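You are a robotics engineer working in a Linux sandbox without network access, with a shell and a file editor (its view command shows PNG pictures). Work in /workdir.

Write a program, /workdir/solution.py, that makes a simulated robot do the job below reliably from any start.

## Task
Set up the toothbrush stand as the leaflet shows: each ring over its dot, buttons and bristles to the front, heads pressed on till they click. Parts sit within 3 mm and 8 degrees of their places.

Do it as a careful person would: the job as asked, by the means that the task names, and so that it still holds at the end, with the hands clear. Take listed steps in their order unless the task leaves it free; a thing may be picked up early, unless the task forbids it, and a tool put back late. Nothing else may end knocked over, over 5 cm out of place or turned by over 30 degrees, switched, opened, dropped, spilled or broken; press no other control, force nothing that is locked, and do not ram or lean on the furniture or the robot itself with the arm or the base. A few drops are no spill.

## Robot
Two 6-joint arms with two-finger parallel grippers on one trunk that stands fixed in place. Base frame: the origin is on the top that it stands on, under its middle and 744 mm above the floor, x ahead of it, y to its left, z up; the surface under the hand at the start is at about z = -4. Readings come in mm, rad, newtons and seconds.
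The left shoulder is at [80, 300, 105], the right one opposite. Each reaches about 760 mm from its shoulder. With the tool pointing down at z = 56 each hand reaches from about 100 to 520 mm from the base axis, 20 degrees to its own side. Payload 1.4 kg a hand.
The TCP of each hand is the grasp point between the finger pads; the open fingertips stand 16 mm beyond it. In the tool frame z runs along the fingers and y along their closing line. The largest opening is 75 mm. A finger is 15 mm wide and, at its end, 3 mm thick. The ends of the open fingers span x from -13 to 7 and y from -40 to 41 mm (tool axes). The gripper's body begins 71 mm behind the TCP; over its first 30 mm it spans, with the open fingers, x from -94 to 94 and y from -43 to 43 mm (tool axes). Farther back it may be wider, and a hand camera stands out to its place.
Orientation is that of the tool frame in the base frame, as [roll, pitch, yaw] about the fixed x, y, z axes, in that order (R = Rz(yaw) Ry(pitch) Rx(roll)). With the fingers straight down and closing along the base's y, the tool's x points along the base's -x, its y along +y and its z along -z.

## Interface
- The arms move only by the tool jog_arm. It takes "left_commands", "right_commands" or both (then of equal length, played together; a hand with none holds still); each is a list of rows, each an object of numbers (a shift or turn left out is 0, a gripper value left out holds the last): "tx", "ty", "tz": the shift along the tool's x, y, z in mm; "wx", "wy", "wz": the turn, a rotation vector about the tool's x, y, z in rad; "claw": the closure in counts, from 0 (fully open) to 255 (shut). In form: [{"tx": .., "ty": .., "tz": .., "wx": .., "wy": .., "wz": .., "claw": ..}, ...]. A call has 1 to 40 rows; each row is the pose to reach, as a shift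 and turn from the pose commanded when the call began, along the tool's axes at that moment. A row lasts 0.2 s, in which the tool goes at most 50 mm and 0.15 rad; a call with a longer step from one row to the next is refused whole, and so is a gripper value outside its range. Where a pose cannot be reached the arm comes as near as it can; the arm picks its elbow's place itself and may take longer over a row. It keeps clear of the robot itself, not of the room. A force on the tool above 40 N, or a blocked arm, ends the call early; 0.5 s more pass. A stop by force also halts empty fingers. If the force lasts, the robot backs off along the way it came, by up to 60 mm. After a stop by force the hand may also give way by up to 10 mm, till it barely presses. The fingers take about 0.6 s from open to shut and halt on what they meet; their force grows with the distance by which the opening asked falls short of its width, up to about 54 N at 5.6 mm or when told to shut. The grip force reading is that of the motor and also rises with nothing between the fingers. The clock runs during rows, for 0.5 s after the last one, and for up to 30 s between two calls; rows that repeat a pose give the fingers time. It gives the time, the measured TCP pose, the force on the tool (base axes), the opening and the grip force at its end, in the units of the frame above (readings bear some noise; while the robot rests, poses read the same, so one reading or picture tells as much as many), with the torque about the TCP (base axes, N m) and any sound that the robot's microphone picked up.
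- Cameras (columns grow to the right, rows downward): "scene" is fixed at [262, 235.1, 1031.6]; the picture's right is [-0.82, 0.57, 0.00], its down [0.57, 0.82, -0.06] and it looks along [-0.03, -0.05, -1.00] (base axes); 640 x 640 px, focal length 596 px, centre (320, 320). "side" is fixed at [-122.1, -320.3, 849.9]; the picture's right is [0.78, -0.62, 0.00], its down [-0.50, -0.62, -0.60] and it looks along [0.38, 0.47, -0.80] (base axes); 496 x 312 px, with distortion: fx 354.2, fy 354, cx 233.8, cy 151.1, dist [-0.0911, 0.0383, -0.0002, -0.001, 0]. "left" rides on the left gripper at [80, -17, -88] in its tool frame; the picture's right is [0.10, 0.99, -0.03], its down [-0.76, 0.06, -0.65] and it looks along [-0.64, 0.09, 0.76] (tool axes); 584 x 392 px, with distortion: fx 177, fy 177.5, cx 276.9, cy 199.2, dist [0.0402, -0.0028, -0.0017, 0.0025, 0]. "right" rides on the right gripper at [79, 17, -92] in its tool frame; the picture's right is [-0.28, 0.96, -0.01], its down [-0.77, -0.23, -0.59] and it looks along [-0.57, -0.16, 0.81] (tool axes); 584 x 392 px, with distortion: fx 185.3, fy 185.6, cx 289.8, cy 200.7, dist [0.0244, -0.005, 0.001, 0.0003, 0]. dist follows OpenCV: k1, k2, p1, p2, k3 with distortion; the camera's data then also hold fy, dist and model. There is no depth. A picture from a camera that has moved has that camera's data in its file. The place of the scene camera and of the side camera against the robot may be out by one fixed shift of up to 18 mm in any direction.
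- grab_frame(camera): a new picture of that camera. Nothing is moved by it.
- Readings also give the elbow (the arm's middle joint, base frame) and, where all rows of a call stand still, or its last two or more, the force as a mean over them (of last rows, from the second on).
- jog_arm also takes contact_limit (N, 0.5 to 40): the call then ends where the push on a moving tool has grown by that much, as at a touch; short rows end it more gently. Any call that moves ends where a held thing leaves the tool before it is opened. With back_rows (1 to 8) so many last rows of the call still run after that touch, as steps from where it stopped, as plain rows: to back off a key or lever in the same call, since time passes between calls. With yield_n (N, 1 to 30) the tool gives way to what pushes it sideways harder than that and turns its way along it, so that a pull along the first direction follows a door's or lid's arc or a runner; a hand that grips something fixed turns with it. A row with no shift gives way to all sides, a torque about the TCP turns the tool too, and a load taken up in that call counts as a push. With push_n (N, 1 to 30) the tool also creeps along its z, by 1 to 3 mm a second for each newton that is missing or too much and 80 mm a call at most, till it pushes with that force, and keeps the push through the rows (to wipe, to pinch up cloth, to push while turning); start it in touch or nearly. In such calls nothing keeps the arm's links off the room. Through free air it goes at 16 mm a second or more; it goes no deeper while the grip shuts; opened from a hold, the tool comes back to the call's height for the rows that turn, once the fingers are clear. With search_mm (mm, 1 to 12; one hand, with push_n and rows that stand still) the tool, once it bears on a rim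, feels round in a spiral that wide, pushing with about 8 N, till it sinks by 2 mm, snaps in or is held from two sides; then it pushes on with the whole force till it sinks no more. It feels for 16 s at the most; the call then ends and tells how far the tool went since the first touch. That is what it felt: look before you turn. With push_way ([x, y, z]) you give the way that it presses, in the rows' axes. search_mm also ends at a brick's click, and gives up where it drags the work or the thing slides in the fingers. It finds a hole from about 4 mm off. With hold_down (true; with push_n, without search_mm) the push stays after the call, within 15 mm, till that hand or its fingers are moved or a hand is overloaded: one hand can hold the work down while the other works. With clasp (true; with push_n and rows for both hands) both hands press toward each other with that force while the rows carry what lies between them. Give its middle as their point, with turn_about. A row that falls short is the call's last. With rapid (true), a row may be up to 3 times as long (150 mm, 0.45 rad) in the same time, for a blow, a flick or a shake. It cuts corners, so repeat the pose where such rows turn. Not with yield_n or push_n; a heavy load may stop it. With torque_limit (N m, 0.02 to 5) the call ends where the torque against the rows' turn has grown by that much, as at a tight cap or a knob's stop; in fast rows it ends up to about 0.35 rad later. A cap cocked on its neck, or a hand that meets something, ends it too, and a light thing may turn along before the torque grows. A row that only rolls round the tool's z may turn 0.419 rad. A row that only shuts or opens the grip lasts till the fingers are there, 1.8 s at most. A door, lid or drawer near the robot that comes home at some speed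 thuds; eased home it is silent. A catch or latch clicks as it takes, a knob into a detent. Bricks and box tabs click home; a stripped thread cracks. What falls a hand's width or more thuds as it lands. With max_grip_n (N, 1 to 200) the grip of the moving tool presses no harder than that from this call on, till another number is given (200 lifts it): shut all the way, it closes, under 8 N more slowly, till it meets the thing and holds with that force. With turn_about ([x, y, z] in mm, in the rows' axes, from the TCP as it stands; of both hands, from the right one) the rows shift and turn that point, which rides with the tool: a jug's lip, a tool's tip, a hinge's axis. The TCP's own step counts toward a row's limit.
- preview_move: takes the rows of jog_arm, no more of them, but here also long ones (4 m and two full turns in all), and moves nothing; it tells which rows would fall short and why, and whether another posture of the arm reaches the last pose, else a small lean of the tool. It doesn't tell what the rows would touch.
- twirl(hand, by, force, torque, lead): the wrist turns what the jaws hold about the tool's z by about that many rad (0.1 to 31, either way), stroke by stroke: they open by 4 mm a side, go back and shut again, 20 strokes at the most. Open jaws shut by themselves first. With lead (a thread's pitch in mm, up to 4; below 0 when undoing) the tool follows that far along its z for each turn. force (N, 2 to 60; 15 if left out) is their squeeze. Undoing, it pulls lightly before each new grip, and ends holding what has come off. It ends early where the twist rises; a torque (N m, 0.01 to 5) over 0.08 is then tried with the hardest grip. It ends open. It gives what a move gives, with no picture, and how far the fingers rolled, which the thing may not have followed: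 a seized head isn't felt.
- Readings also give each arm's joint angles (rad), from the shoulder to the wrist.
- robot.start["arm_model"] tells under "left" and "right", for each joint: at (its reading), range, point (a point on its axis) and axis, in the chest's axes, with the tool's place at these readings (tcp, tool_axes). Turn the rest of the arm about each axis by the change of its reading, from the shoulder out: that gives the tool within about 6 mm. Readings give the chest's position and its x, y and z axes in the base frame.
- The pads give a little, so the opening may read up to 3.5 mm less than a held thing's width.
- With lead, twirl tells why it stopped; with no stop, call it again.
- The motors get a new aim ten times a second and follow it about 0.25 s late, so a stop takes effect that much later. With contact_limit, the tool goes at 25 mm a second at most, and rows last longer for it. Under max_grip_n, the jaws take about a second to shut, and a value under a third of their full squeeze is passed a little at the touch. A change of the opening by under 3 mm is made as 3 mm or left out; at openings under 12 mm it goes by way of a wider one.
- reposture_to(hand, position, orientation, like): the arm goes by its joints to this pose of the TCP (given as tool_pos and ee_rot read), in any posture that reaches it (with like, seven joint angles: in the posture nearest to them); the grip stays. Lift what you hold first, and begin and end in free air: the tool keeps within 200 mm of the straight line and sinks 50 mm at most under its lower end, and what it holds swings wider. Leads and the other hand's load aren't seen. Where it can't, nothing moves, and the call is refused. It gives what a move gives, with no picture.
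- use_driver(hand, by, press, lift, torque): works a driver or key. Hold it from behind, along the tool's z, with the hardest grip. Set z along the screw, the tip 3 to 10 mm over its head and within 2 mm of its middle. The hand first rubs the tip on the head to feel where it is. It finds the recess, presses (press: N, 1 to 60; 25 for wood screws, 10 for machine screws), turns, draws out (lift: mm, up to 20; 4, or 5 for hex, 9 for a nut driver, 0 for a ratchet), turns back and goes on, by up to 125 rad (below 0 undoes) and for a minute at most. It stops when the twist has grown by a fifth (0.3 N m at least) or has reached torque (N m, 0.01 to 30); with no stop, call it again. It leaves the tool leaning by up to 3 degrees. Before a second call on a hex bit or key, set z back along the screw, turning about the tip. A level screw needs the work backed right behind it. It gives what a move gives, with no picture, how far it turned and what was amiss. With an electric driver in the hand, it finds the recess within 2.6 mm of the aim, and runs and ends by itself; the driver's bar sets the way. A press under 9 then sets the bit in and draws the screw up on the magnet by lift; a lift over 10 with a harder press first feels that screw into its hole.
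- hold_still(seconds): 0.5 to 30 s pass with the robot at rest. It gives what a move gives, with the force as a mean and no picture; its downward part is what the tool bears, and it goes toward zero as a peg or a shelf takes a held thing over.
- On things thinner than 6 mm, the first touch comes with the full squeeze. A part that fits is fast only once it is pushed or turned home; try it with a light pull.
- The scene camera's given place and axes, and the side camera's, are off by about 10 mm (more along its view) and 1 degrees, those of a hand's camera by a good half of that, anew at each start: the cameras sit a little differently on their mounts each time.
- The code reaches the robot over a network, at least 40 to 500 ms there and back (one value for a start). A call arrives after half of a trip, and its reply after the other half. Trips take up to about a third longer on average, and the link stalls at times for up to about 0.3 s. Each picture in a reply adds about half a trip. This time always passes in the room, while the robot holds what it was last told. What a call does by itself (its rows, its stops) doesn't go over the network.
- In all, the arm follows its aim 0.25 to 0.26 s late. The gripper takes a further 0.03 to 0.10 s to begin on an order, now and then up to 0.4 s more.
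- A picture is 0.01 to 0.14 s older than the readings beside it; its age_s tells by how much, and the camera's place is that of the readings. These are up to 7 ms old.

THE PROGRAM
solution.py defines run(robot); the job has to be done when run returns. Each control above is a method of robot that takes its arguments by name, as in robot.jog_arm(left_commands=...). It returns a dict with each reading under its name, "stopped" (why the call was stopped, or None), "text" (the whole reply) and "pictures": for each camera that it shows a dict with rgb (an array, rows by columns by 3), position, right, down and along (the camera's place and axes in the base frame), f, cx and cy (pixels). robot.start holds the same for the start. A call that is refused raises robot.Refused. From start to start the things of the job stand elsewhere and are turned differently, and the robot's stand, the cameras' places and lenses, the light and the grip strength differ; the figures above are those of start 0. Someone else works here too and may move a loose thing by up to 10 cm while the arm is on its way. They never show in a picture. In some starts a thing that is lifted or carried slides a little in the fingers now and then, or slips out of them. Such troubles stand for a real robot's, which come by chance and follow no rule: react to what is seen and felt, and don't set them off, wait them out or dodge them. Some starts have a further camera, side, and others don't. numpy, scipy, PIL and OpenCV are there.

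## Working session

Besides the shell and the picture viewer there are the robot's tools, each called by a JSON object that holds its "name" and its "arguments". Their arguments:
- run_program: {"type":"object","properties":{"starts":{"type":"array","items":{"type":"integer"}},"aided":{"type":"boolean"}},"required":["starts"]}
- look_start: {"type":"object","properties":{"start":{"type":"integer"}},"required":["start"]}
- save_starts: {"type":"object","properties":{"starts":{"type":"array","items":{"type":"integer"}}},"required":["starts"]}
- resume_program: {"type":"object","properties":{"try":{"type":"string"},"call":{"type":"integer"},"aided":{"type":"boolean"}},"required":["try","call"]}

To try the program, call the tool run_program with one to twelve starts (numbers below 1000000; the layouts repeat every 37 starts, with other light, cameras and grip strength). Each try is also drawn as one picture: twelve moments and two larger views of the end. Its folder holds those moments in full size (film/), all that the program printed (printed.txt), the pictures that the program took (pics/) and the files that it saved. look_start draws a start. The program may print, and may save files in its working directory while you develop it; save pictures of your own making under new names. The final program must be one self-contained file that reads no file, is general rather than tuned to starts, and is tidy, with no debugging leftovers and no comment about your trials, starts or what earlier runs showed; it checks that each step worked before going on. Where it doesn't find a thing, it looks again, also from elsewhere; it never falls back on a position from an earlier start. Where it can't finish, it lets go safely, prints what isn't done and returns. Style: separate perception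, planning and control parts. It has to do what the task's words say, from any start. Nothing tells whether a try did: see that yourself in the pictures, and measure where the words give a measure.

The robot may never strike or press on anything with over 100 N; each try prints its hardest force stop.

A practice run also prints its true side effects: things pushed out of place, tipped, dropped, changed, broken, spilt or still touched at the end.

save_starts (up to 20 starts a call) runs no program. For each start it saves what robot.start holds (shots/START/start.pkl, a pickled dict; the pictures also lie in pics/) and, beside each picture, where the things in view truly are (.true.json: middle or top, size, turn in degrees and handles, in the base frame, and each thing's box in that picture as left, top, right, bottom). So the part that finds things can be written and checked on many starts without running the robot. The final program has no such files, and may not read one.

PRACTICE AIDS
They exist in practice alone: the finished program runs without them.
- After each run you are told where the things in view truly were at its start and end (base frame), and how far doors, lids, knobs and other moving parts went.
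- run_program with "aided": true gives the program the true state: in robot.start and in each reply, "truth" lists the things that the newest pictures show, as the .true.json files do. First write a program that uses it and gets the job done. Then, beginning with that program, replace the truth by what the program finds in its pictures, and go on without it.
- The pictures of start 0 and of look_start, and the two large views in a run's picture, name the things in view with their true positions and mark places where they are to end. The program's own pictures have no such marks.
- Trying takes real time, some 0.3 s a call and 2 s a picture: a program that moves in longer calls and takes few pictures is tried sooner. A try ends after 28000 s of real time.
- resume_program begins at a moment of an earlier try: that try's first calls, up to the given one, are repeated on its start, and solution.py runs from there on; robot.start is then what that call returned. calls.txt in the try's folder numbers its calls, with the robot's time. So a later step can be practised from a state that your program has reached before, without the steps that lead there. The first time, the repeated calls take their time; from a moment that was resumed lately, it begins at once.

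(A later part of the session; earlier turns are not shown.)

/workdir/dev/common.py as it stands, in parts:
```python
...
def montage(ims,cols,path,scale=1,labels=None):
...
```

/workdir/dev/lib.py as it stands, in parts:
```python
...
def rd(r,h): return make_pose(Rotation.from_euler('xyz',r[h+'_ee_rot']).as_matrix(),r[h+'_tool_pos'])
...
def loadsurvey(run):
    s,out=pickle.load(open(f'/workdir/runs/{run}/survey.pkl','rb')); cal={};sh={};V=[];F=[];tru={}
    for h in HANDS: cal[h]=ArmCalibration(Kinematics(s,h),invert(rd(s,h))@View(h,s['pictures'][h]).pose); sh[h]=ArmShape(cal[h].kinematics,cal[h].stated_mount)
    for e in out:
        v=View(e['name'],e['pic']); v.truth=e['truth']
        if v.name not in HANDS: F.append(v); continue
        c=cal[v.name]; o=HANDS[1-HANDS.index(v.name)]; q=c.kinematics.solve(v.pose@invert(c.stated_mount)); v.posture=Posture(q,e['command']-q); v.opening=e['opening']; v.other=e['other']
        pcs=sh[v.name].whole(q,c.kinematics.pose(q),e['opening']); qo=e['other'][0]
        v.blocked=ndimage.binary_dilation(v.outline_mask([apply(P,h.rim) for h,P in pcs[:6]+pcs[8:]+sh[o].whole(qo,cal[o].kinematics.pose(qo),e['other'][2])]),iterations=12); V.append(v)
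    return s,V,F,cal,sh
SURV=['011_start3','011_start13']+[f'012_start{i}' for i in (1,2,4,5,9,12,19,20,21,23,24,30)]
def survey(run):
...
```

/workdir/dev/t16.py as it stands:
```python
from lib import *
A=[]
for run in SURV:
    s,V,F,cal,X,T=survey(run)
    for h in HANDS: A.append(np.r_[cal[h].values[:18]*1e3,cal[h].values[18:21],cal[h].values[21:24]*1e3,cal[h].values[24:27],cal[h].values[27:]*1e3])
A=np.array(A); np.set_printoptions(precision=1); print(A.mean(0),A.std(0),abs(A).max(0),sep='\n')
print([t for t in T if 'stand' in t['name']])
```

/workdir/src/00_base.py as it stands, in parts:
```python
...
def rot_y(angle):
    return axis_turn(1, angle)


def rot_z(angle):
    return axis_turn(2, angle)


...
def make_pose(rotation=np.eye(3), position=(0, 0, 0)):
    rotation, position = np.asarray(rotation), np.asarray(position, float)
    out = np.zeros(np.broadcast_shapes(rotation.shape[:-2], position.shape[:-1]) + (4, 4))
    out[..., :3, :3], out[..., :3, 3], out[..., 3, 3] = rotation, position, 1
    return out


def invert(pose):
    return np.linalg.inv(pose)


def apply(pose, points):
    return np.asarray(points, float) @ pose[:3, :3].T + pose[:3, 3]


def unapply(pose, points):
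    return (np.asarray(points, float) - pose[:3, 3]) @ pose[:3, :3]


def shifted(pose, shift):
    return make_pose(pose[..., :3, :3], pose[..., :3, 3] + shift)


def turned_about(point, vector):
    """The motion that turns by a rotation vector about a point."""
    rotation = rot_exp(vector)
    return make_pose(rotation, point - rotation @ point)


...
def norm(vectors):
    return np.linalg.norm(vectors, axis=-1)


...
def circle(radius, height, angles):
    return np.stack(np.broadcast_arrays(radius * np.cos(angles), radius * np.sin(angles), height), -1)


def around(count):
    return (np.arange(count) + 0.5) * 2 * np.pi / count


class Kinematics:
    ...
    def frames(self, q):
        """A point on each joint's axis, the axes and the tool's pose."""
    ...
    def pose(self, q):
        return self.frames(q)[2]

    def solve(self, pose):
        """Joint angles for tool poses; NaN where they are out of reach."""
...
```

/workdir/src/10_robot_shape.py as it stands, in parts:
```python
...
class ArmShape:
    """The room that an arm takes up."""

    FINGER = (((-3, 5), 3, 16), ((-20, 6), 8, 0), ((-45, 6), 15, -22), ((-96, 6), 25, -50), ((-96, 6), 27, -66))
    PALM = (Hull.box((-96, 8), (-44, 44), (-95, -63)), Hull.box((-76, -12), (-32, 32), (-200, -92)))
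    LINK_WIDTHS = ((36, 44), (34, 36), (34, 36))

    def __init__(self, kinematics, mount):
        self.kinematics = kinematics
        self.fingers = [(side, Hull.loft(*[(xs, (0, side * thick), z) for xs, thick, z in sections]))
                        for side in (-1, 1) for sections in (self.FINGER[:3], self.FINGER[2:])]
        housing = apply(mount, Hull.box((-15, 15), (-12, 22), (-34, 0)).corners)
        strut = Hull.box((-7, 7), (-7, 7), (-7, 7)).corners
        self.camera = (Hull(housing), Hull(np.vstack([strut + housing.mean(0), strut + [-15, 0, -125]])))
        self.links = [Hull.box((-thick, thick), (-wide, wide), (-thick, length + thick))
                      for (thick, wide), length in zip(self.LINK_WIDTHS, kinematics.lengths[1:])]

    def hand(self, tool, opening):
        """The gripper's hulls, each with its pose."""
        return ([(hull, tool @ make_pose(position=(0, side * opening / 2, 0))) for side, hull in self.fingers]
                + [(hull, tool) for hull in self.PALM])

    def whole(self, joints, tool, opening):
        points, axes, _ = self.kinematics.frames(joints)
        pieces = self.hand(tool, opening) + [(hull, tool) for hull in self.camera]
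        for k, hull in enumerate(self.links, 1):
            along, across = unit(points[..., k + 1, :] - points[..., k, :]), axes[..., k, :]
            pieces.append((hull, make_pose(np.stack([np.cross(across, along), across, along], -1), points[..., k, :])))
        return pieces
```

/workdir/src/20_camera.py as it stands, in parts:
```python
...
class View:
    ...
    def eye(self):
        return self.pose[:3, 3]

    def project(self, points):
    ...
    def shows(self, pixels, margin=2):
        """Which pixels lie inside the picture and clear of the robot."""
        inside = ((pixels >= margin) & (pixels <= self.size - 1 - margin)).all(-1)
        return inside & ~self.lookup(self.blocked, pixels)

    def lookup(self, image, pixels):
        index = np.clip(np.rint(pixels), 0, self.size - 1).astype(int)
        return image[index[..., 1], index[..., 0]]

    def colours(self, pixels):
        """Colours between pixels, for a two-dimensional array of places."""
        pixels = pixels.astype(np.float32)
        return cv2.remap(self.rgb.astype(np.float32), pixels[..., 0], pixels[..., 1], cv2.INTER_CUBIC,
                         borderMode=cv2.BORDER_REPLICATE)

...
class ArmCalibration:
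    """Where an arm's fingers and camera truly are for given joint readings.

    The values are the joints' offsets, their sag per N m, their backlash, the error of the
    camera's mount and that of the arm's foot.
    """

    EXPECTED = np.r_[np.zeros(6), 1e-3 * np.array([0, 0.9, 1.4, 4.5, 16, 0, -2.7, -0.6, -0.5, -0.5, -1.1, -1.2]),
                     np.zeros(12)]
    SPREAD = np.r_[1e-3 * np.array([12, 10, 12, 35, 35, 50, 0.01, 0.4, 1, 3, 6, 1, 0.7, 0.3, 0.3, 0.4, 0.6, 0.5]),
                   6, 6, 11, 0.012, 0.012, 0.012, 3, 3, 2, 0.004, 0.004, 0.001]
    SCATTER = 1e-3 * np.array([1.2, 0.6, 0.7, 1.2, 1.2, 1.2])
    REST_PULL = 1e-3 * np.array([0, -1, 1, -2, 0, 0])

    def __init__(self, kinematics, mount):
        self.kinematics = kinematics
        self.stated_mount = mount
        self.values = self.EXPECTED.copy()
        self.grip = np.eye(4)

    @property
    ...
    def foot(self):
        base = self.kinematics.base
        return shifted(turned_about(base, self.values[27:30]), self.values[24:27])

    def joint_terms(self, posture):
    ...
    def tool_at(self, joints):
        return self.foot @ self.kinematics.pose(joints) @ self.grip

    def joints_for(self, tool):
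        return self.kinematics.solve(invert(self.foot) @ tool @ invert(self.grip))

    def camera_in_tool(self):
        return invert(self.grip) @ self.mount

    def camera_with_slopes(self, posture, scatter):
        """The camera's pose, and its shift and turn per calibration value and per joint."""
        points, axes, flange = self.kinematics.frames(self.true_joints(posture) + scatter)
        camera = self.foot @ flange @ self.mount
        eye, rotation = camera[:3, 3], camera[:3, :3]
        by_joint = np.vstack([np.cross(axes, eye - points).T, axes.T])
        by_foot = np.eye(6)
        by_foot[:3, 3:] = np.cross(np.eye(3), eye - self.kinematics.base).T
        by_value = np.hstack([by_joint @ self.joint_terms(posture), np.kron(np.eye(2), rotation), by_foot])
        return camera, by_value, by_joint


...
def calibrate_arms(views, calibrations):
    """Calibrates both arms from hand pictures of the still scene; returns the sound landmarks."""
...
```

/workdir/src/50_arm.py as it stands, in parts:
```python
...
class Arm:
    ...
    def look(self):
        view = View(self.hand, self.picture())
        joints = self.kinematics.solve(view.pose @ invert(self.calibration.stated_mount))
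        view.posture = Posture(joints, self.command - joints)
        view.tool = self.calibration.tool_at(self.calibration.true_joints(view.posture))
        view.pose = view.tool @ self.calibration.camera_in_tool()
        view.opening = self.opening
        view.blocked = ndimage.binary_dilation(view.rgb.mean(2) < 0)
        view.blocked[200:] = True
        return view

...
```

View /workdir/pics/a.png

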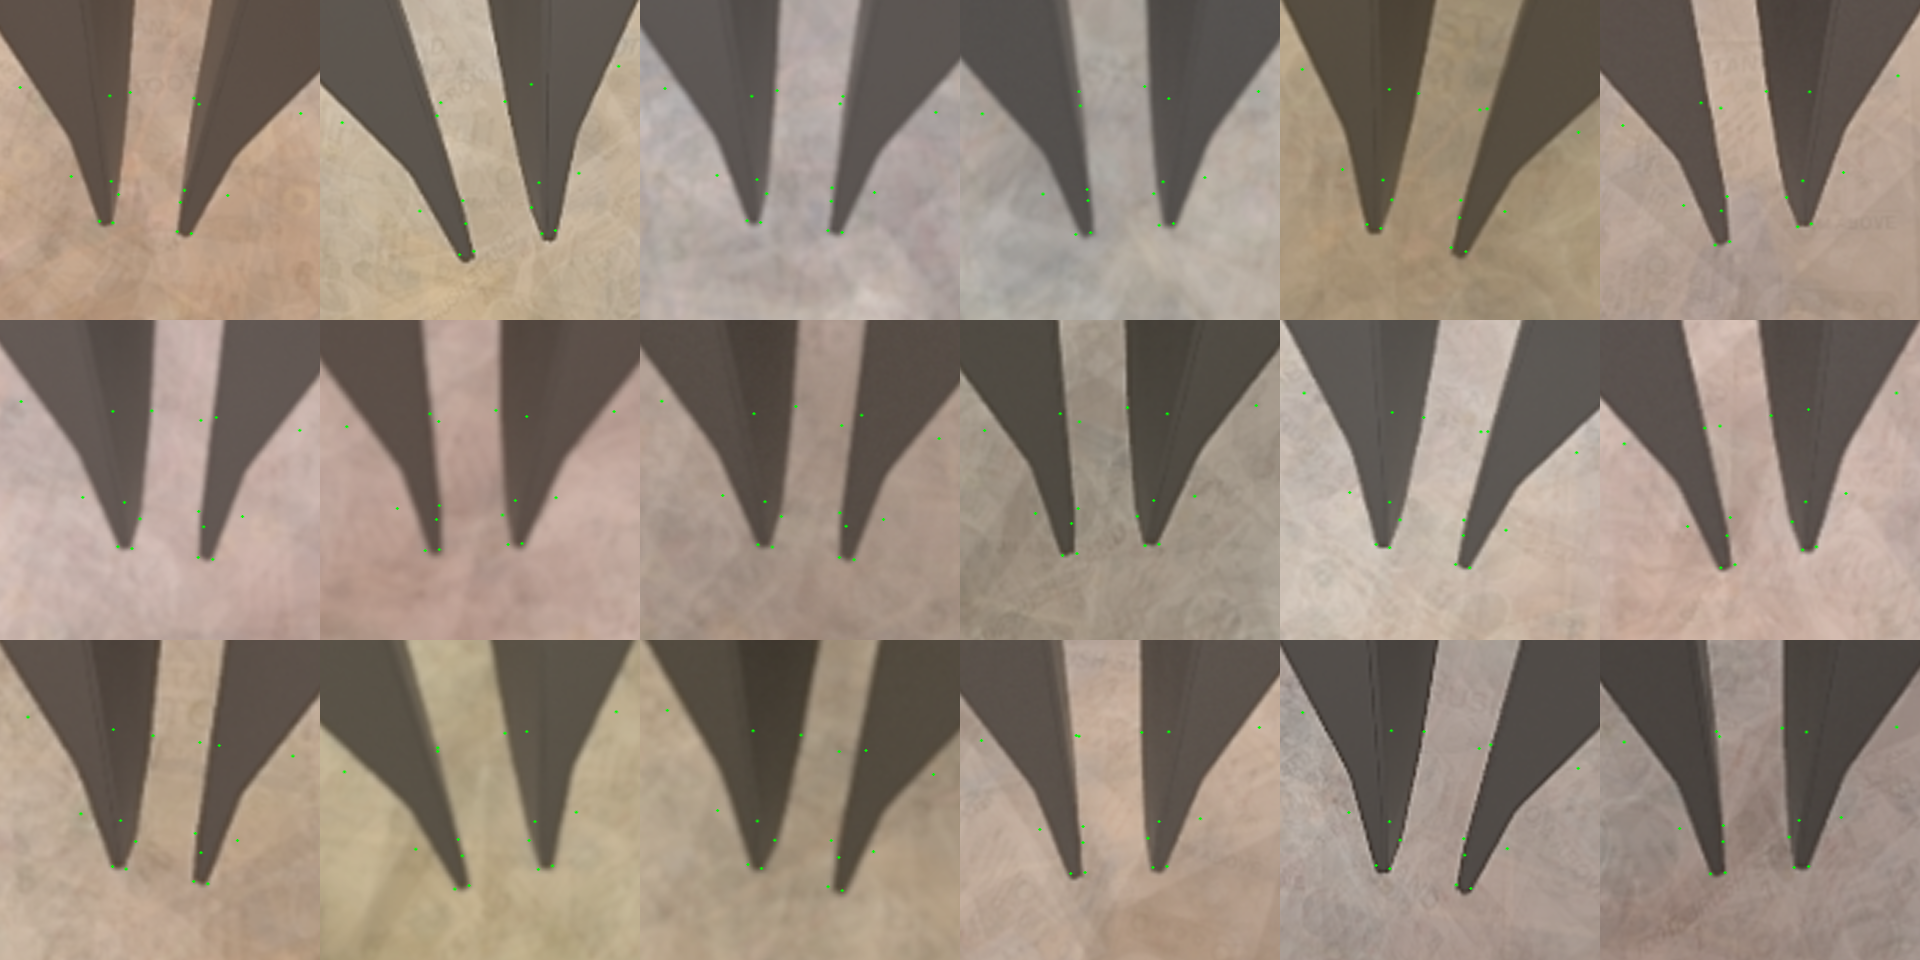

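```bash
cd /workdir && python - <<'E'
p='src/10_robot_shape.py'; s=open(p).read()
s=s.replace("FINGER = (((-3, 5), 3, 16), ((-20, 6), 8, 0), ((-45, 6), 15, -22), ((-96, 6), 25, -50), ((-96, 6), 27, -66))","FINGER = (((-3, 5), 3, 16), ((-30, 6), 7.5, -9), ((-54, 6), 17, -30), ((-96, 6), 26, -48), ((-96, 6), 27, -66))")
s=s.replace("for sections in (self.FINGER[:3], self.FINGER[2:])]","for sections in (self.FINGER[:2], self.FINGER[1:3], self.FINGER[2:])]")
open(p,'w').write(s)
p='src/20_camera.py'; s=open(p).read()
s=s.replace("[12, 10, 12, 35, 35, 50,","[25, 10, 12, 40, 35, 50,").replace("3, 3, 2, 0.004, 0.004, 0.001","1.5, 1.5, 1, 0.002, 0.002, 0.001").replace("[0, 0.9, 1.4, 4.5, 16,","[0, 1.0, 1.4, 4, 15,")
open(p,'w').write(s)
p='dev/lib.py'; s=open(p).read()
s=s.replace("pcs[:6]+pcs[8:]","pcs[:8]+pcs[10:]"); open(p,'w').write(s)
E
cd dev; rm cache/*; python t16.py | tail -7; cat > t18.py <<'E'
from lib import *
import matplotlib
E
python t18.py; cat > t18.py <<'E'
from lib import *
out={}
for run in SURV:
    s,V,F,cal,X,T=survey(run); st=[t for t in T if 'stand' in t['name']][0]; k=st['size'][0]/324; S=make_pose(rot_z(np.radians(st['yaw'])),[*st['centre'][:2],st['foot_top_z'][0]])
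    for h in HANDS:
        W=[v for v in V if v.name==h]
        def col(P,far=520):
            P=np.array(P,float).reshape(-1,3); c=[v.colours(v.project(P)[None])[0][v.shows(v.project(P))&(norm(P-v.eye)<far)&(unapply(v.pose,P)[:,2]>50)] for v in W]; c=np.vstack(c); return np.log(c.clip(1,255)) if len(c)>2 else None
        d={'finger':np.log(np.array([v.lookup(v.rgb,v.project(apply(v.tool,[[6,14,-30],[6,-14,-30],[6,16,-40],[6,-16,-40]]))).mean(0) for v in W])),'stand':col(apply(S,k*np.array([[x,-30,17] for x in(-85,-28,28,85)])),900),'leaf':col([p+[0,7,7] for p in X if p[2]>100][::5],900),
           'board':col(apply(S,[[x,-75,0] for x in range(-200,200,50)])),'table':col(apply(S,[[x,-130,-9] for x in range(-300,300,50)]))}
        for n,x in(('pinkdot',-56),('tealdot',0),('yellowdot',56)): d[n]=col(apply(S,k*np.array([x,-28,17])))
        for n in('pink ring','teal ring','yellow ring','cover','cup','head','handle'):
            P=[np.array(t['centre'])+o for t in T if t['name'].endswith(n) for o in (circle(8,3,around(4)) if 'ring' in n else [[0,0,-20]] if n=='head' else [[0,0,0]])]; d[n]=col(P)
        out[run+h]=d
pickle.dump(out,open('cols.pkl','wb'))
ch=lambda c:np.stack([c[...,0]-c[...,1],c[...,2]-c[...,1],c[...,1]],-1)
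for ref in('none','finger','leaf','stand'):
    print('ref',ref)
    for n in d:
        A=np.array([np.median(ch(e[n]),0)-(np.median(ch(e[ref]),0) if ref in e else 0) for e in out.values() if e[n] is not None and e['stand'] is not None]); Wn=np.mean([1.48*np.median(abs(ch(e[n])-np.median(ch(e[n]),0)),0) for e in out.values() if e[n] is not None],0)
        if ref=='stand' or n in('stand','handle'): print('%-12s'%n,len(A),A.mean(0),A.std(0),A.min(0),A.max(0),'within',Wn)
E
python t18.py
```

```text
calibration 786 3905 0.23318401708301983 [0.58 0.31 0.36 0.41 0.6  0.42]
[ -1.3   4.3  -6.9   0.7  -0.4 -14.4   0.    1.    1.4   3.7  14.6   0.   -2.6  -0.6  -0.5  -0.5  -0.8  -1.1  -1.3  -1.7   5.2  -0.5  -0.6  -0.9  -0.    0.    0.    0.
  -0.   -0. ]
[23.9  5.2  6.5 35.  24.8 40.2  0.   0.2  0.2  1.1  2.7  0.   0.3  0.1  0.1  0.1  0.2  0.2  3.3  3.5  6.9  6.5  4.8  4.2  0.3  1.   0.3  1.4  1.7  0. ]
[ 65.2  14.9  27.6  73.3  63.9 110.2   0.    1.3   1.9   5.8  20.1   0.1   3.2   0.9   0.8   0.9   1.1   1.5   6.6  10.4  18.3  14.7  11.4   8.2   0.7   2.    0.8   3.4
   3.2   0.1]
[{'name': 'toothbrush stand', 'centre': [294.0, -23.0, 27.0], 'size': [316.0, 98.0, 39.0], 'yaw': -95.0, 'tilt': 0, 'foot_top_z': [7.0, 46.0]}]
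ref none
stand        28 [ 0.06 -0.07  5.18] [0.04 0.06 0.1 ] [-0.01 -0.2   4.97] [0.14 0.02 5.41] within [0.01 0.01 0.07]
handle       20 [ 0.13 -0.16  4.96] [0.06 0.1  0.19] [ 0.04 -0.42  4.55] [ 0.26 -0.04  5.27] within [0.03 0.04 0.17]
ref finger
stand        28 [-0.07  0.07  1.37] [0.01 0.02 0.11] [-0.1   0.05  1.16] [-0.03  0.12  1.59] within [0.01 0.01 0.07]
handle       20 [-0.01 -0.01  1.13] [0.04 0.06 0.2 ] [-0.06 -0.16  0.58] [0.12 0.07 1.39] within [0.03 0.04 0.17]
ref leaf
stand        28 [-0.02  0.03 -0.04] [0.02 0.02 0.1 ] [-0.06  0.   -0.29] [0.01 0.08 0.11] within [0.01 0.01 0.07]
handle       20 [ 0.04 -0.05 -0.26] [0.04 0.07 0.15] [ 0.   -0.23 -0.68] [ 0.16  0.01 -0.06] within [0.03 0.04 0.17]
ref stand
finger       28 [ 0.07 -0.07 -1.37] [0.01 0.02 0.11] [ 0.03 -0.12 -1.59] [ 0.1  -0.05 -1.16] within [0.05 0.08 0.31]
stand        28 [0. 0. 0.] [0. 0. 0.] [0. 0. 0.] [0. 0. 0.] within [0.01 0.01 0.07]
leaf         28 [ 0.02 -0.03  0.04] [0.02 0.02 0.1 ] [-0.01 -0.08 -0.11] [ 0.06 -0.    0.29] within [0.02 0.02 0.17]
board        28 [ 0.18 -0.15 -0.45] [0.04 0.06 0.13] [ 0.12 -0.27 -0.68] [ 0.27 -0.05 -0.1 ] within [0.01 0.01 0.07]
table        28 [ 0.12 -0.22 -0.  ] [0.04 0.1  0.15] [ 0.04 -0.46 -0.32] [ 0.2  -0.08  0.28] within [0.02 0.03 0.09]
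pinkdot      23 [ 0.35  0.14 -0.29] [0.21 0.09 0.14] [-0.   -0.01 -0.46] [0.6  0.27 0.05] within [0.04 0.02 0.07]
tealdot      24 [-0.58  0.01 -0.17] [0.38 0.04 0.12] [-1.04 -0.09 -0.34] [0.   0.1  0.11] within [0.11 0.01 0.06]
yellowdot    24 [ 0.11 -0.73  0.01] [0.07 0.5  0.04] [ 0.02 -1.56 -0.12] [ 0.25 -0.03  0.05] within [0.02 0.13 0.05]
pink ring    24 [ 0.34 -0.01 -0.55] [0.12 0.13 0.16] [ 0.17 -0.25 -0.73] [ 0.66  0.26 -0.22] within [0.11 0.09 0.18]
teal ring    23 [-0.16 -0.07 -0.54] [0.3  0.08 0.18] [-0.92 -0.21 -0.91] [ 0.27  0.1  -0.23] within [0.3  0.05 0.18]
yellow ring  25 [ 0.18 -0.5  -0.43] [0.06 0.33 0.23] [ 0.06 -1.42 -0.76] [ 0.27 -0.1   0.14] within [0.03 0.29 0.16]
cover        24 [-0.2   0.16 -0.87] [0.19 0.17 0.21] [-0.41 -0.19 -1.18] [ 0.16  0.33 -0.23] within [0.07 0.06 0.12]
cup          25 [-0.11 -0.17 -0.43] [0.06 0.04 0.17] [-0.21 -0.25 -0.91] [ 0.14 -0.09 -0.06] within [0.03 0.03 0.18]
head         23 [ 0.1  -0.1  -0.38] [0.05 0.07 0.22] [ 0.03 -0.26 -0.9 ] [ 0.22 -0.01  0.03] within [0.02 0.03 0.16]
handle       20 [ 0.06 -0.08 -0.22] [0.04 0.07 0.22] [ 0.02 -0.26 -0.77] [ 0.19 -0.    0.24] within [0.03 0.04 0.17]Traceback (most recent call last):
  File "/workdir/dev/t18.py", line 2, in <module>
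    import matplotlib
ModuleNotFoundError: No module named 'matplotlib'
```

```bash
cd /workdir/dev; cat > t19.py <<'E'
from lib import *
ims=[]
for run in SURV:
    s,V,F,cal,X,T=survey(run); print(run,*[np.r_[cal[h].values[:6]*1e3,cal[h].values[24:27]].round(1) for h in HANDS])
    st=[t for t in T if 'stand' in t['name']][0]; k=st['size'][0]/324; S=make_pose(rot_z(np.radians(st['yaw'])),[*st['centre'][:2],st['foot_top_z'][0]])
    x,y=np.meshgrid(np.arange(-200,200,.7),np.arange(80,-80,-.7)); G=apply(S,k*np.stack([x,y,0*x+17],-1))
    A=np.array([np.where((v.shows(v.project(G))&(unapply(v.pose,G)[...,2]>0))[...,None],v.colours(v.project(G)),np.nan) for v in V]); im=np.nan_to_num(np.nanmedian(A,0)).clip(0,255).astype(np.uint8)
    for xx in(-56,0,56): cv2.circle(im,(int((xx+200)/.7),int(108/.7)),2,(0,0,0),-1)
    ims.append(im)
montage(ims,3,'a.png',labels=SURV)
E
python t19.py
```

```text
011_start3 [  -6.7    7.6  -13.6   11.6   28.1 -110.2   -0.1    1.6   -0.2] [-14.6   6.4   2.6  39.9  21.4 -39.1   0.1  -1.6   0.2]
011_start13 [ -2.7   3.9 -13.2   2.5  -4.2 -38.2  -0.1   1.1  -0.1] [ -7.8   8.6 -12.9   2.  -21.2 -23.6   0.1  -1.1   0.1]
012_start1 [ 33.9   6.9  -2.7  49.6 -15.7   4.9   0.4   0.2   0.3] [ 25.6  -2.5  -2.7 -35.8 -31.3  26.4  -0.4  -0.2  -0.3]
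012_start2 [-22.3   0.8 -13.2 -27.7  -9.3  17.2  -0.3  -0.9  -0.2] [-21.5   3.2  -1.6  12.2  -2.7 -36.9   0.3   0.9   0.2]
012_start4 [ 20.5  -0.8  -2.9  21.7  20.6 -38.3   0.2   2.   -0.1] [  8.1  -5.4   2.2 -29.9 -22.8  25.8  -0.2  -2.    0.1]
012_start5 [-27.5  13.6 -12.  -41.3 -35.8  18.4  -0.3  -0.3   0.4] [-20.5   7.3  -3.   -0.1  -5.5  30.3   0.3   0.3  -0.4]
012_start9 [ -1.4   9.5  -6.7   2.  -19.6  33.1   0.   -1.2  -0.2] [  4.1   9.6  -7.7  -6.9  -2.8 -46.   -0.    1.2   0.2]
012_start12 [-38.4  -0.3 -11.3 -44.4  29.1  -8.1  -0.4   0.5   0.2] [-23.9   3.3   2.3  63.7  63.9  -4.9   0.4  -0.5  -0.2]
012_start19 [-11.2  -1.6 -10.6 -43.3  14.5 -85.6  -0.2   1.    0.1] [-15.6   4.   -3.   -7.1  10.3 -33.8   0.2  -1.   -0.1]
012_start20 [ -6.2   7.9 -11.6 -43.   18.3 -42.   -0.1   0.9   0.2] [-17.2  -0.5  -5.7  -5.4   0.4  28.1   0.1  -0.9  -0.2]
012_start21 [17.2  8.5  0.2 51.9 35.5 85.   0.1  0.3 -0.8] [  6.9  14.9  -7.2  27.8 -21.9 -27.4  -0.1  -0.3   0.8]
012_start23 [ 65.2  -3.7  -5.8  73.3  27.7 -60.5   0.7   0.3  -0. ] [ 56.7  -3.9 -27.6 -64.4   2.1 -24.4  -0.7  -0.3   0. ]
012_start24 [  5.5   9.2  -6.1  -1.2 -14.8  14.2  -0.    0.1   0.1] [ -7.7   1.7   0.2 -26.3 -54.7 -51.    0.   -0.1  -0.1]
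012_start30 [-17.3   5.9 -12.2   0.9  -8.7  -9.1  -0.2   0.5   0.3] [-18.6   5.8  -7.4  36.2 -12.2  -7.5   0.2  -0.5  -0.3]
```

View /workdir/pics/a.png

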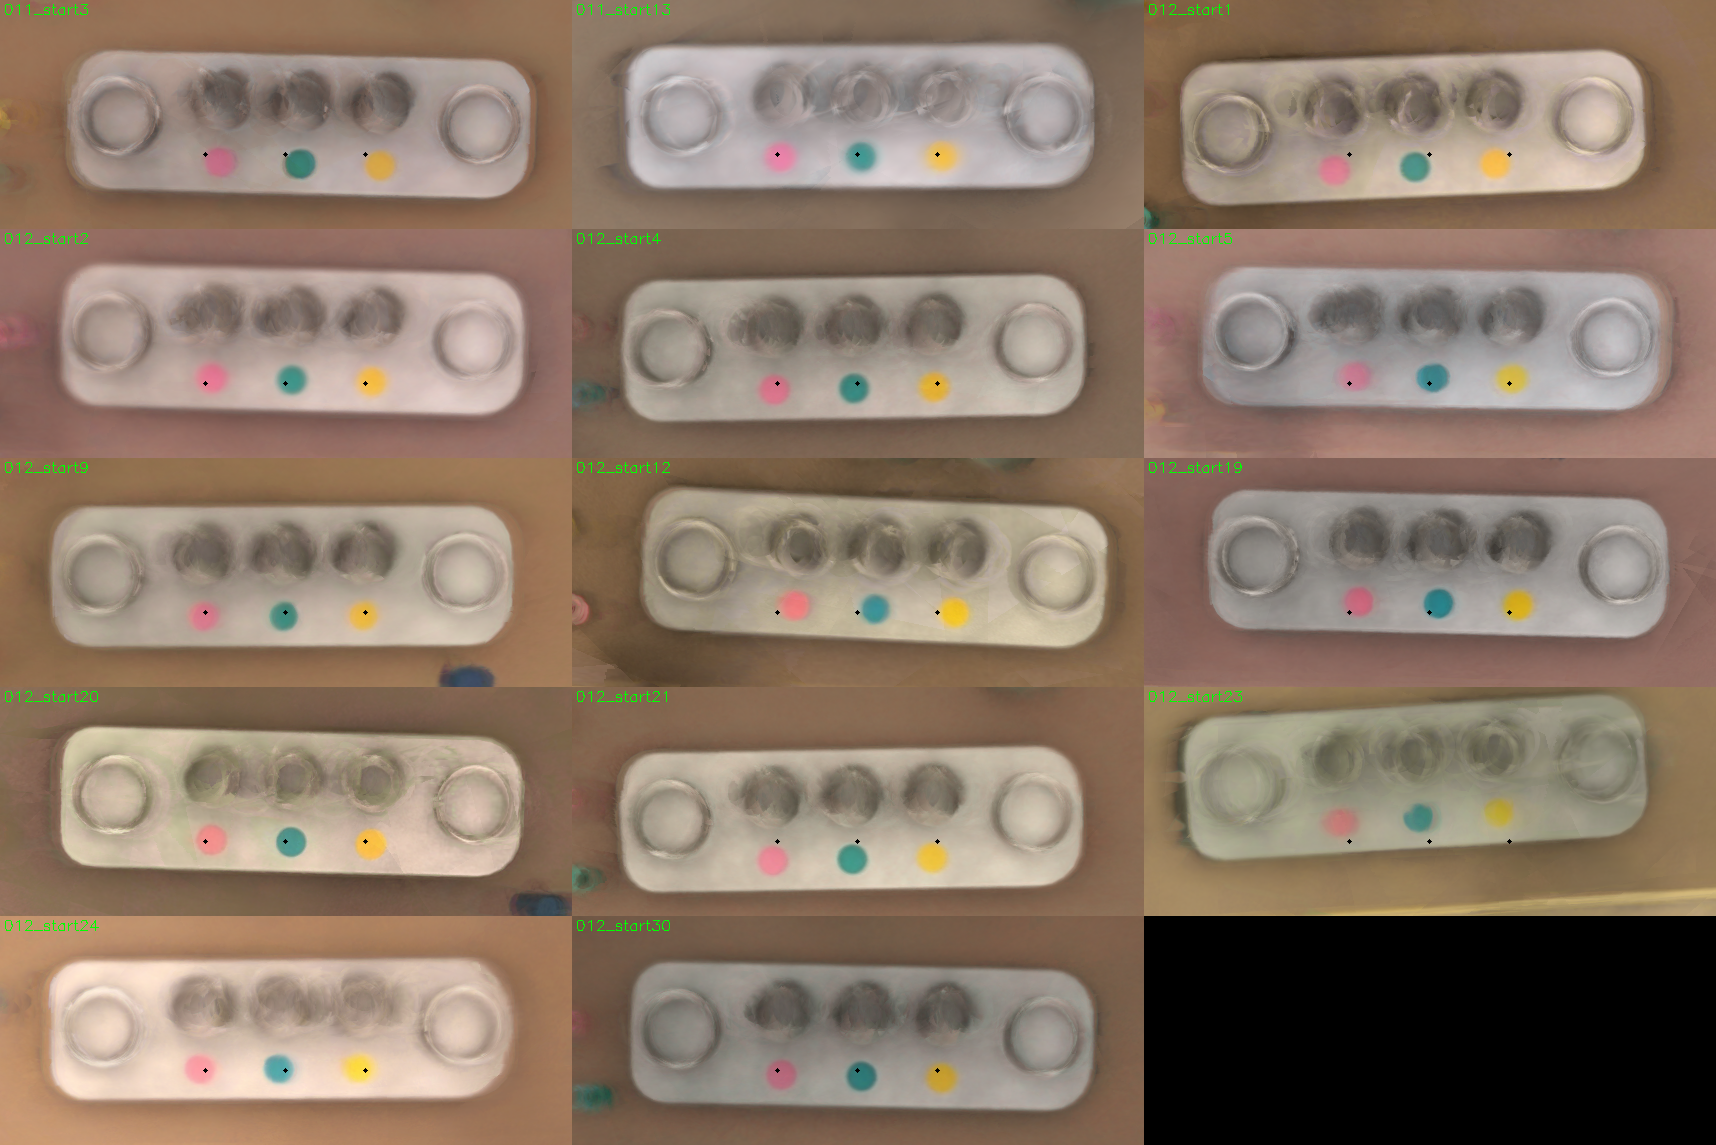

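```bash
cd /workdir/dev; cat > t20.py <<'E'
from lib import *
import lib
lib.debug=lambda *a:None
ArmCalibration.SPREAD[0]=0.007; ArmCalibration.SPREAD[24:27]=20; ArmCalibration.SPREAD[27:]=0.001
for run in SURV:
    s,V,F,cal,sh=loadsurvey(run); calibrate_arms(V,cal); d=[]
    for h in HANDS:
        c=cal[h]; k=c.kinematics; q=k.solve(rd(s,h)); d.append((k.pose(q+c.values[:6])-k.pose(q))[:3,3])
    f=cal['left'].values[24:27]-cal['right'].values[24:27]
    print(run,k.tip,'foot diff',f,'tcp err diff',f+d[0]-d[1],'q1',np.array([cal[h].values[0]*1e3 for h in HANDS]),np.array([cal[h].values[20] for h in HANDS]),cal['left'].values[1:3]*1e3)
E
python t20.py
```

```text
011_start3 [ 43.95   0.   166.28] foot diff [-6.57  4.94 -2.44] tcp err diff [ 4.01  2.95 -0.12] q1 [ 3.18 -3.42] [18.53  4.12] [  9.54 -17.29]
011_start13 [ 43.96   0.01 166.35] foot diff [-3.15  2.67 -1.27] tcp err diff [-3.22  0.73  0.27] q1 [ 2.25 -2.37] [7.15 2.72] [  4.42 -13.71]
012_start1 [ 44.07  -0.   166.26] foot diff [18.11  0.39  2.76] tcp err diff [-2.15 -0.61  2.8 ] q1 [ 4.14 -3.48] [5.63 9.  ] [ 6.4  -1.21]
012_start2 [ 43.93  -0.07 166.27] foot diff [-13.44  -2.91  -1.26] tcp err diff [-1.28  0.42  0.15] q1 [-0.3  -0.19] [16.45 -3.04] [  0.33 -12.77]
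012_start4 [ 43.94  -0.03 166.28] foot diff [ 9.14  5.17 -1.51] tcp err diff [-2.33 -0.13  1.13] q1 [ 5.82 -5.49] [ 1.52 -0.86] [ 0.99 -5.46]
012_start5 [ 43.96   0.02 166.3 ] foot diff [-15.19  -1.67   4.19] tcp err diff [-14.     9.42   3.95] q1 [-3.18  2.62] [16.23  6.63] [12.16 -8.14]
012_start9 [ 43.99   0.07 166.28] foot diff [ 0.94 -3.45 -1.12] tcp err diff [-1.4   1.19 -0.64] q1 [-2.3   2.33] [-1.73 -3.74] [ 8.96 -6.81]
012_start12 [ 43.95  -0.01 166.3 ] foot diff [-19.42   0.84   0.35] tcp err diff [ 9.04 18.32 -1.49] q1 [-7.57  6.86] [ 1.47 13.22] [  0.23 -10.55]
012_start19 [ 44.03   0.   166.32] foot diff [-8.17  2.58 -0.43] tcp err diff [1.91 0.83 1.3 ] q1 [ 1.76 -2.06] [-1.52  1.17] [ -0.85 -10.98]
012_start20 [ 44.05  -0.02 166.34] foot diff [-7.51  2.4   1.69] tcp err diff [ 3.23 -0.11 -1.08] q1 [ 5.08 -5.36] [-1.62  6.82] [  7.71 -11.81]
012_start21 [ 44.01   0.01 166.32] foot diff [ 7.92  1.31 -6.45] tcp err diff [ 0.37  0.19 -1.96] q1 [ 4.79 -4.5 ] [17.43 -1.53] [10.12 -5.17]
012_start23 [ 43.98  -0.07 166.29] foot diff [37.89 -0.56 -0.08] tcp err diff [ 0.42 -5.06  1.98] q1 [ 4.71 -3.32] [-2.81  2.73] [-3.63 -6.34]
012_start24 [ 44.04  -0.02 166.23] foot diff [-0.77  0.36  1.07] tcp err diff [-8.55  7.16  2.13] q1 [ 6.3  -6.33] [-0.25 10.73] [ 8.68 -5.5 ]
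012_start30 [ 43.97  -0.05 166.32] foot diff [-11.38   1.26   2.75] tcp err diff [-1.74  1.01  1.03] q1 [ 0.26 -0.68] [16.49  4.12] [  5.86 -10.97]
```

```bash
cd /workdir && python - <<'E'
p='src/20_camera.py'; s=open(p).read()
s=s.replace("[25, 10, 12, 40, 35, 50,","[7, 9, 11, 40, 35, 50,").replace("1.5, 1.5, 1, 0.002, 0.002, 0.001","2, 2, 1.5, 0.001, 0.001, 0.001")
s=s.replace('''        self.grip = np.eye(4)
''','''        self.home = kinematics.solve(make_pose(rot_y(np.pi), kinematics.base + self.HOME))
        points, axes, tool = kinematics.frames(self.home)
        self.home_slopes = np.cross(axes, tool[:3, 3] - points).T
''')
s=s.replace('''        base = self.kinematics.base
        return shifted(turned_about(base, self.values[27:30]), self.values[24:27])
''','''        read, true = self.kinematics.pose([self.home, self.home + self.values[:6]])[:, :3, 3]
        return shifted(turned_about(self.kinematics.base, self.values[27:30]), self.values[24:27] + read - true)
''')
s=s.replace('''    REST_PULL =''','''    HOME = (338, 0, 18)
    REST_PULL =''')
s=s.replace('''    camera's mount and that of the arm's foot.
''','''    camera's mount and that of the arm's foot. Readings are taken to be about right in the home pose.
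''')
s=s.replace(" @ self.grip\n","\n").replace(" @ invert(self.grip))",")").replace('''    def camera_in_tool(self):
        return invert(self.grip) @ self.mount

''','')
s=s.replace('''by_foot])
        return camera''','''by_foot])
        by_value[:3, :6] -= self.home_slopes
        return camera''')
open(p,'w').write(s)
E
sed -i 's/camera_in_tool()/mount/' src/50_arm.py
cd dev; rm cache/*; python t16.py | head -20; python t19.py >/dev/null; python t18.py | tail -16
```

```text
calibration 624 3096 0.22857132658805684 [1.04 0.19 0.34 0.71 0.89 0.6 ]
calibration 1034 5246 0.23794740262507907 [1.08 0.41 0.48 0.58 0.56 0.58]
calibration 701 3384 0.2132175112634126 [0.59 0.21 0.26 0.39 0.72 0.48]
calibration 910 4945 0.239311771986686 [0.62 0.3  0.37 0.53 0.66 0.43]
calibration 932 4685 0.24688408450716642 [0.68 0.2  0.27 0.46 0.55 0.41]
calibration 735 3708 0.22637015450503145 [0.83 0.24 0.34 0.62 0.62 0.75]
calibration 829 4229 0.2305910311952763 [0.69 0.22 0.31 0.51 0.61 0.54]
calibration 777 4228 0.24859595547710184 [0.82 0.26 0.38 0.81 0.86 0.59]
calibration 847 4307 0.22192970076143362 [0.67 0.26 0.35 0.57 0.68 0.65]
calibration 820 4112 0.2372355648592313 [0.76 0.31 0.38 0.55 0.72 0.71]
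calibration 778 3821 0.22902932995194233 [0.81 0.2  0.27 0.46 0.72 0.41]
calibration 1232 7050 0.23727436432513438 [1.1  0.52 0.42 0.59 1.35 1.35]
calibration 957 5131 0.24477475262126572 [0.54 0.28 0.37 0.6  0.56 0.49]
calibration 788 3917 0.23227104333705856 [0.58 0.31 0.36 0.41 0.61 0.41]
[ -0.1   4.2  -6.5   0.4  -0.4 -12.7   0.    1.    1.4   3.7  14.7   0.   -2.6  -0.6  -0.5  -0.5  -0.9  -1.1  -1.5  -1.7   5.2  -0.5   0.5  -2.2   0.    0.    0.   -0.
  -0.   -0. ]
[ 5.   4.7  6.2 35.5 24.8 41.3  0.   0.2  0.3  0.9  3.1  0.   0.3  0.1  0.1  0.1  0.2  0.2  3.3  3.4  6.9  6.5  6.7  8.3  0.8  0.8  0.4  0.7  0.7  0.1]
[ 14.4  14.6  27.6  74.2  65.  112.9   0.    1.4   2.1   5.3  20.3   0.1   3.2   0.9   0.7   0.9   1.2   1.5   7.1  10.5  18.5  14.7  26.3  39.8   1.9   2.4   0.7   1.7
   1.4   0.2]
[{'name': 'toothbrush stand', 'centre': [294.0, -23.0, 27.0], 'size': [316.0, 98.0, 39.0], 'yaw': -95.0, 'tilt': 0, 'foot_top_z': [7.0, 46.0]}]
ref stand
finger       28 [ 0.07 -0.08 -1.37] [0.01 0.02 0.1 ] [ 0.03 -0.11 -1.59] [ 0.11 -0.04 -1.2 ] within [0.05 0.08 0.31]
stand        28 [0. 0. 0.] [0. 0. 0.] [0. 0. 0.] [0. 0. 0.] within [0.01 0.01 0.07]
leaf         28 [ 0.02 -0.03  0.03] [0.02 0.02 0.1 ] [-0.01 -0.08 -0.12] [ 0.06 -0.    0.19] within [0.02 0.02 0.17]
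board        28 [ 0.18 -0.16 -0.47] [0.04 0.06 0.11] [ 0.13 -0.27 -0.67] [ 0.27 -0.05 -0.17] within [0.01 0.01 0.08]
table        28 [ 0.12 -0.22 -0.01] [0.04 0.1  0.14] [ 0.04 -0.44 -0.3 ] [ 0.19 -0.09  0.23] within [0.02 0.03 0.09]
pinkdot      24 [ 0.52  0.2  -0.4 ] [0.07 0.06 0.06] [ 0.38  0.07 -0.5 ] [ 0.68  0.29 -0.27] within [0.03 0.01 0.08]
tealdot      24 [-0.89  0.02 -0.26] [0.13 0.07 0.05] [-1.2  -0.12 -0.37] [-0.63  0.13 -0.12] within [0.1  0.01 0.06]
yellowdot    24 [ 0.15 -1.17  0.01] [0.05 0.33 0.02] [ 0.03 -1.88 -0.03] [ 0.25 -0.75  0.05] within [0.01 0.12 0.05]
pink ring    25 [ 0.41  0.09 -0.48] [0.08 0.1  0.13] [ 0.24 -0.07 -0.71] [ 0.6   0.29 -0.24] within [0.1  0.11 0.19]
teal ring    23 [-0.37 -0.04 -0.44] [0.24 0.08 0.14] [-0.78 -0.19 -0.87] [ 0.09  0.12 -0.25] within [0.31 0.06 0.16]
yellow ring  25 [ 0.17 -0.69 -0.33] [0.05 0.17 0.13] [ 0.08 -1.06 -0.66] [ 0.27 -0.33 -0.06] within [0.05 0.31 0.28]
cover        24 [-0.34  0.28 -0.93] [0.05 0.04 0.09] [-0.46  0.2  -1.07] [-0.27  0.36 -0.71] within [0.04 0.03 0.09]
cup          25 [-0.12 -0.17 -0.44] [0.03 0.04 0.18] [-0.22 -0.25 -0.93] [-0.08 -0.09 -0.04] within [0.02 0.02 0.21]
head         23 [ 0.05 -0.05 -0.21] [0.02 0.02 0.12] [ 0.03 -0.09 -0.38] [ 0.09 -0.01  0.15] within [0.02 0.03 0.14]
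handle       20 [ 0.05 -0.06 -0.22] [0.01 0.03 0.19] [ 0.02 -0.12 -0.83] [ 0.07 -0.01  0.04] within [0.02 0.03 0.17]
```

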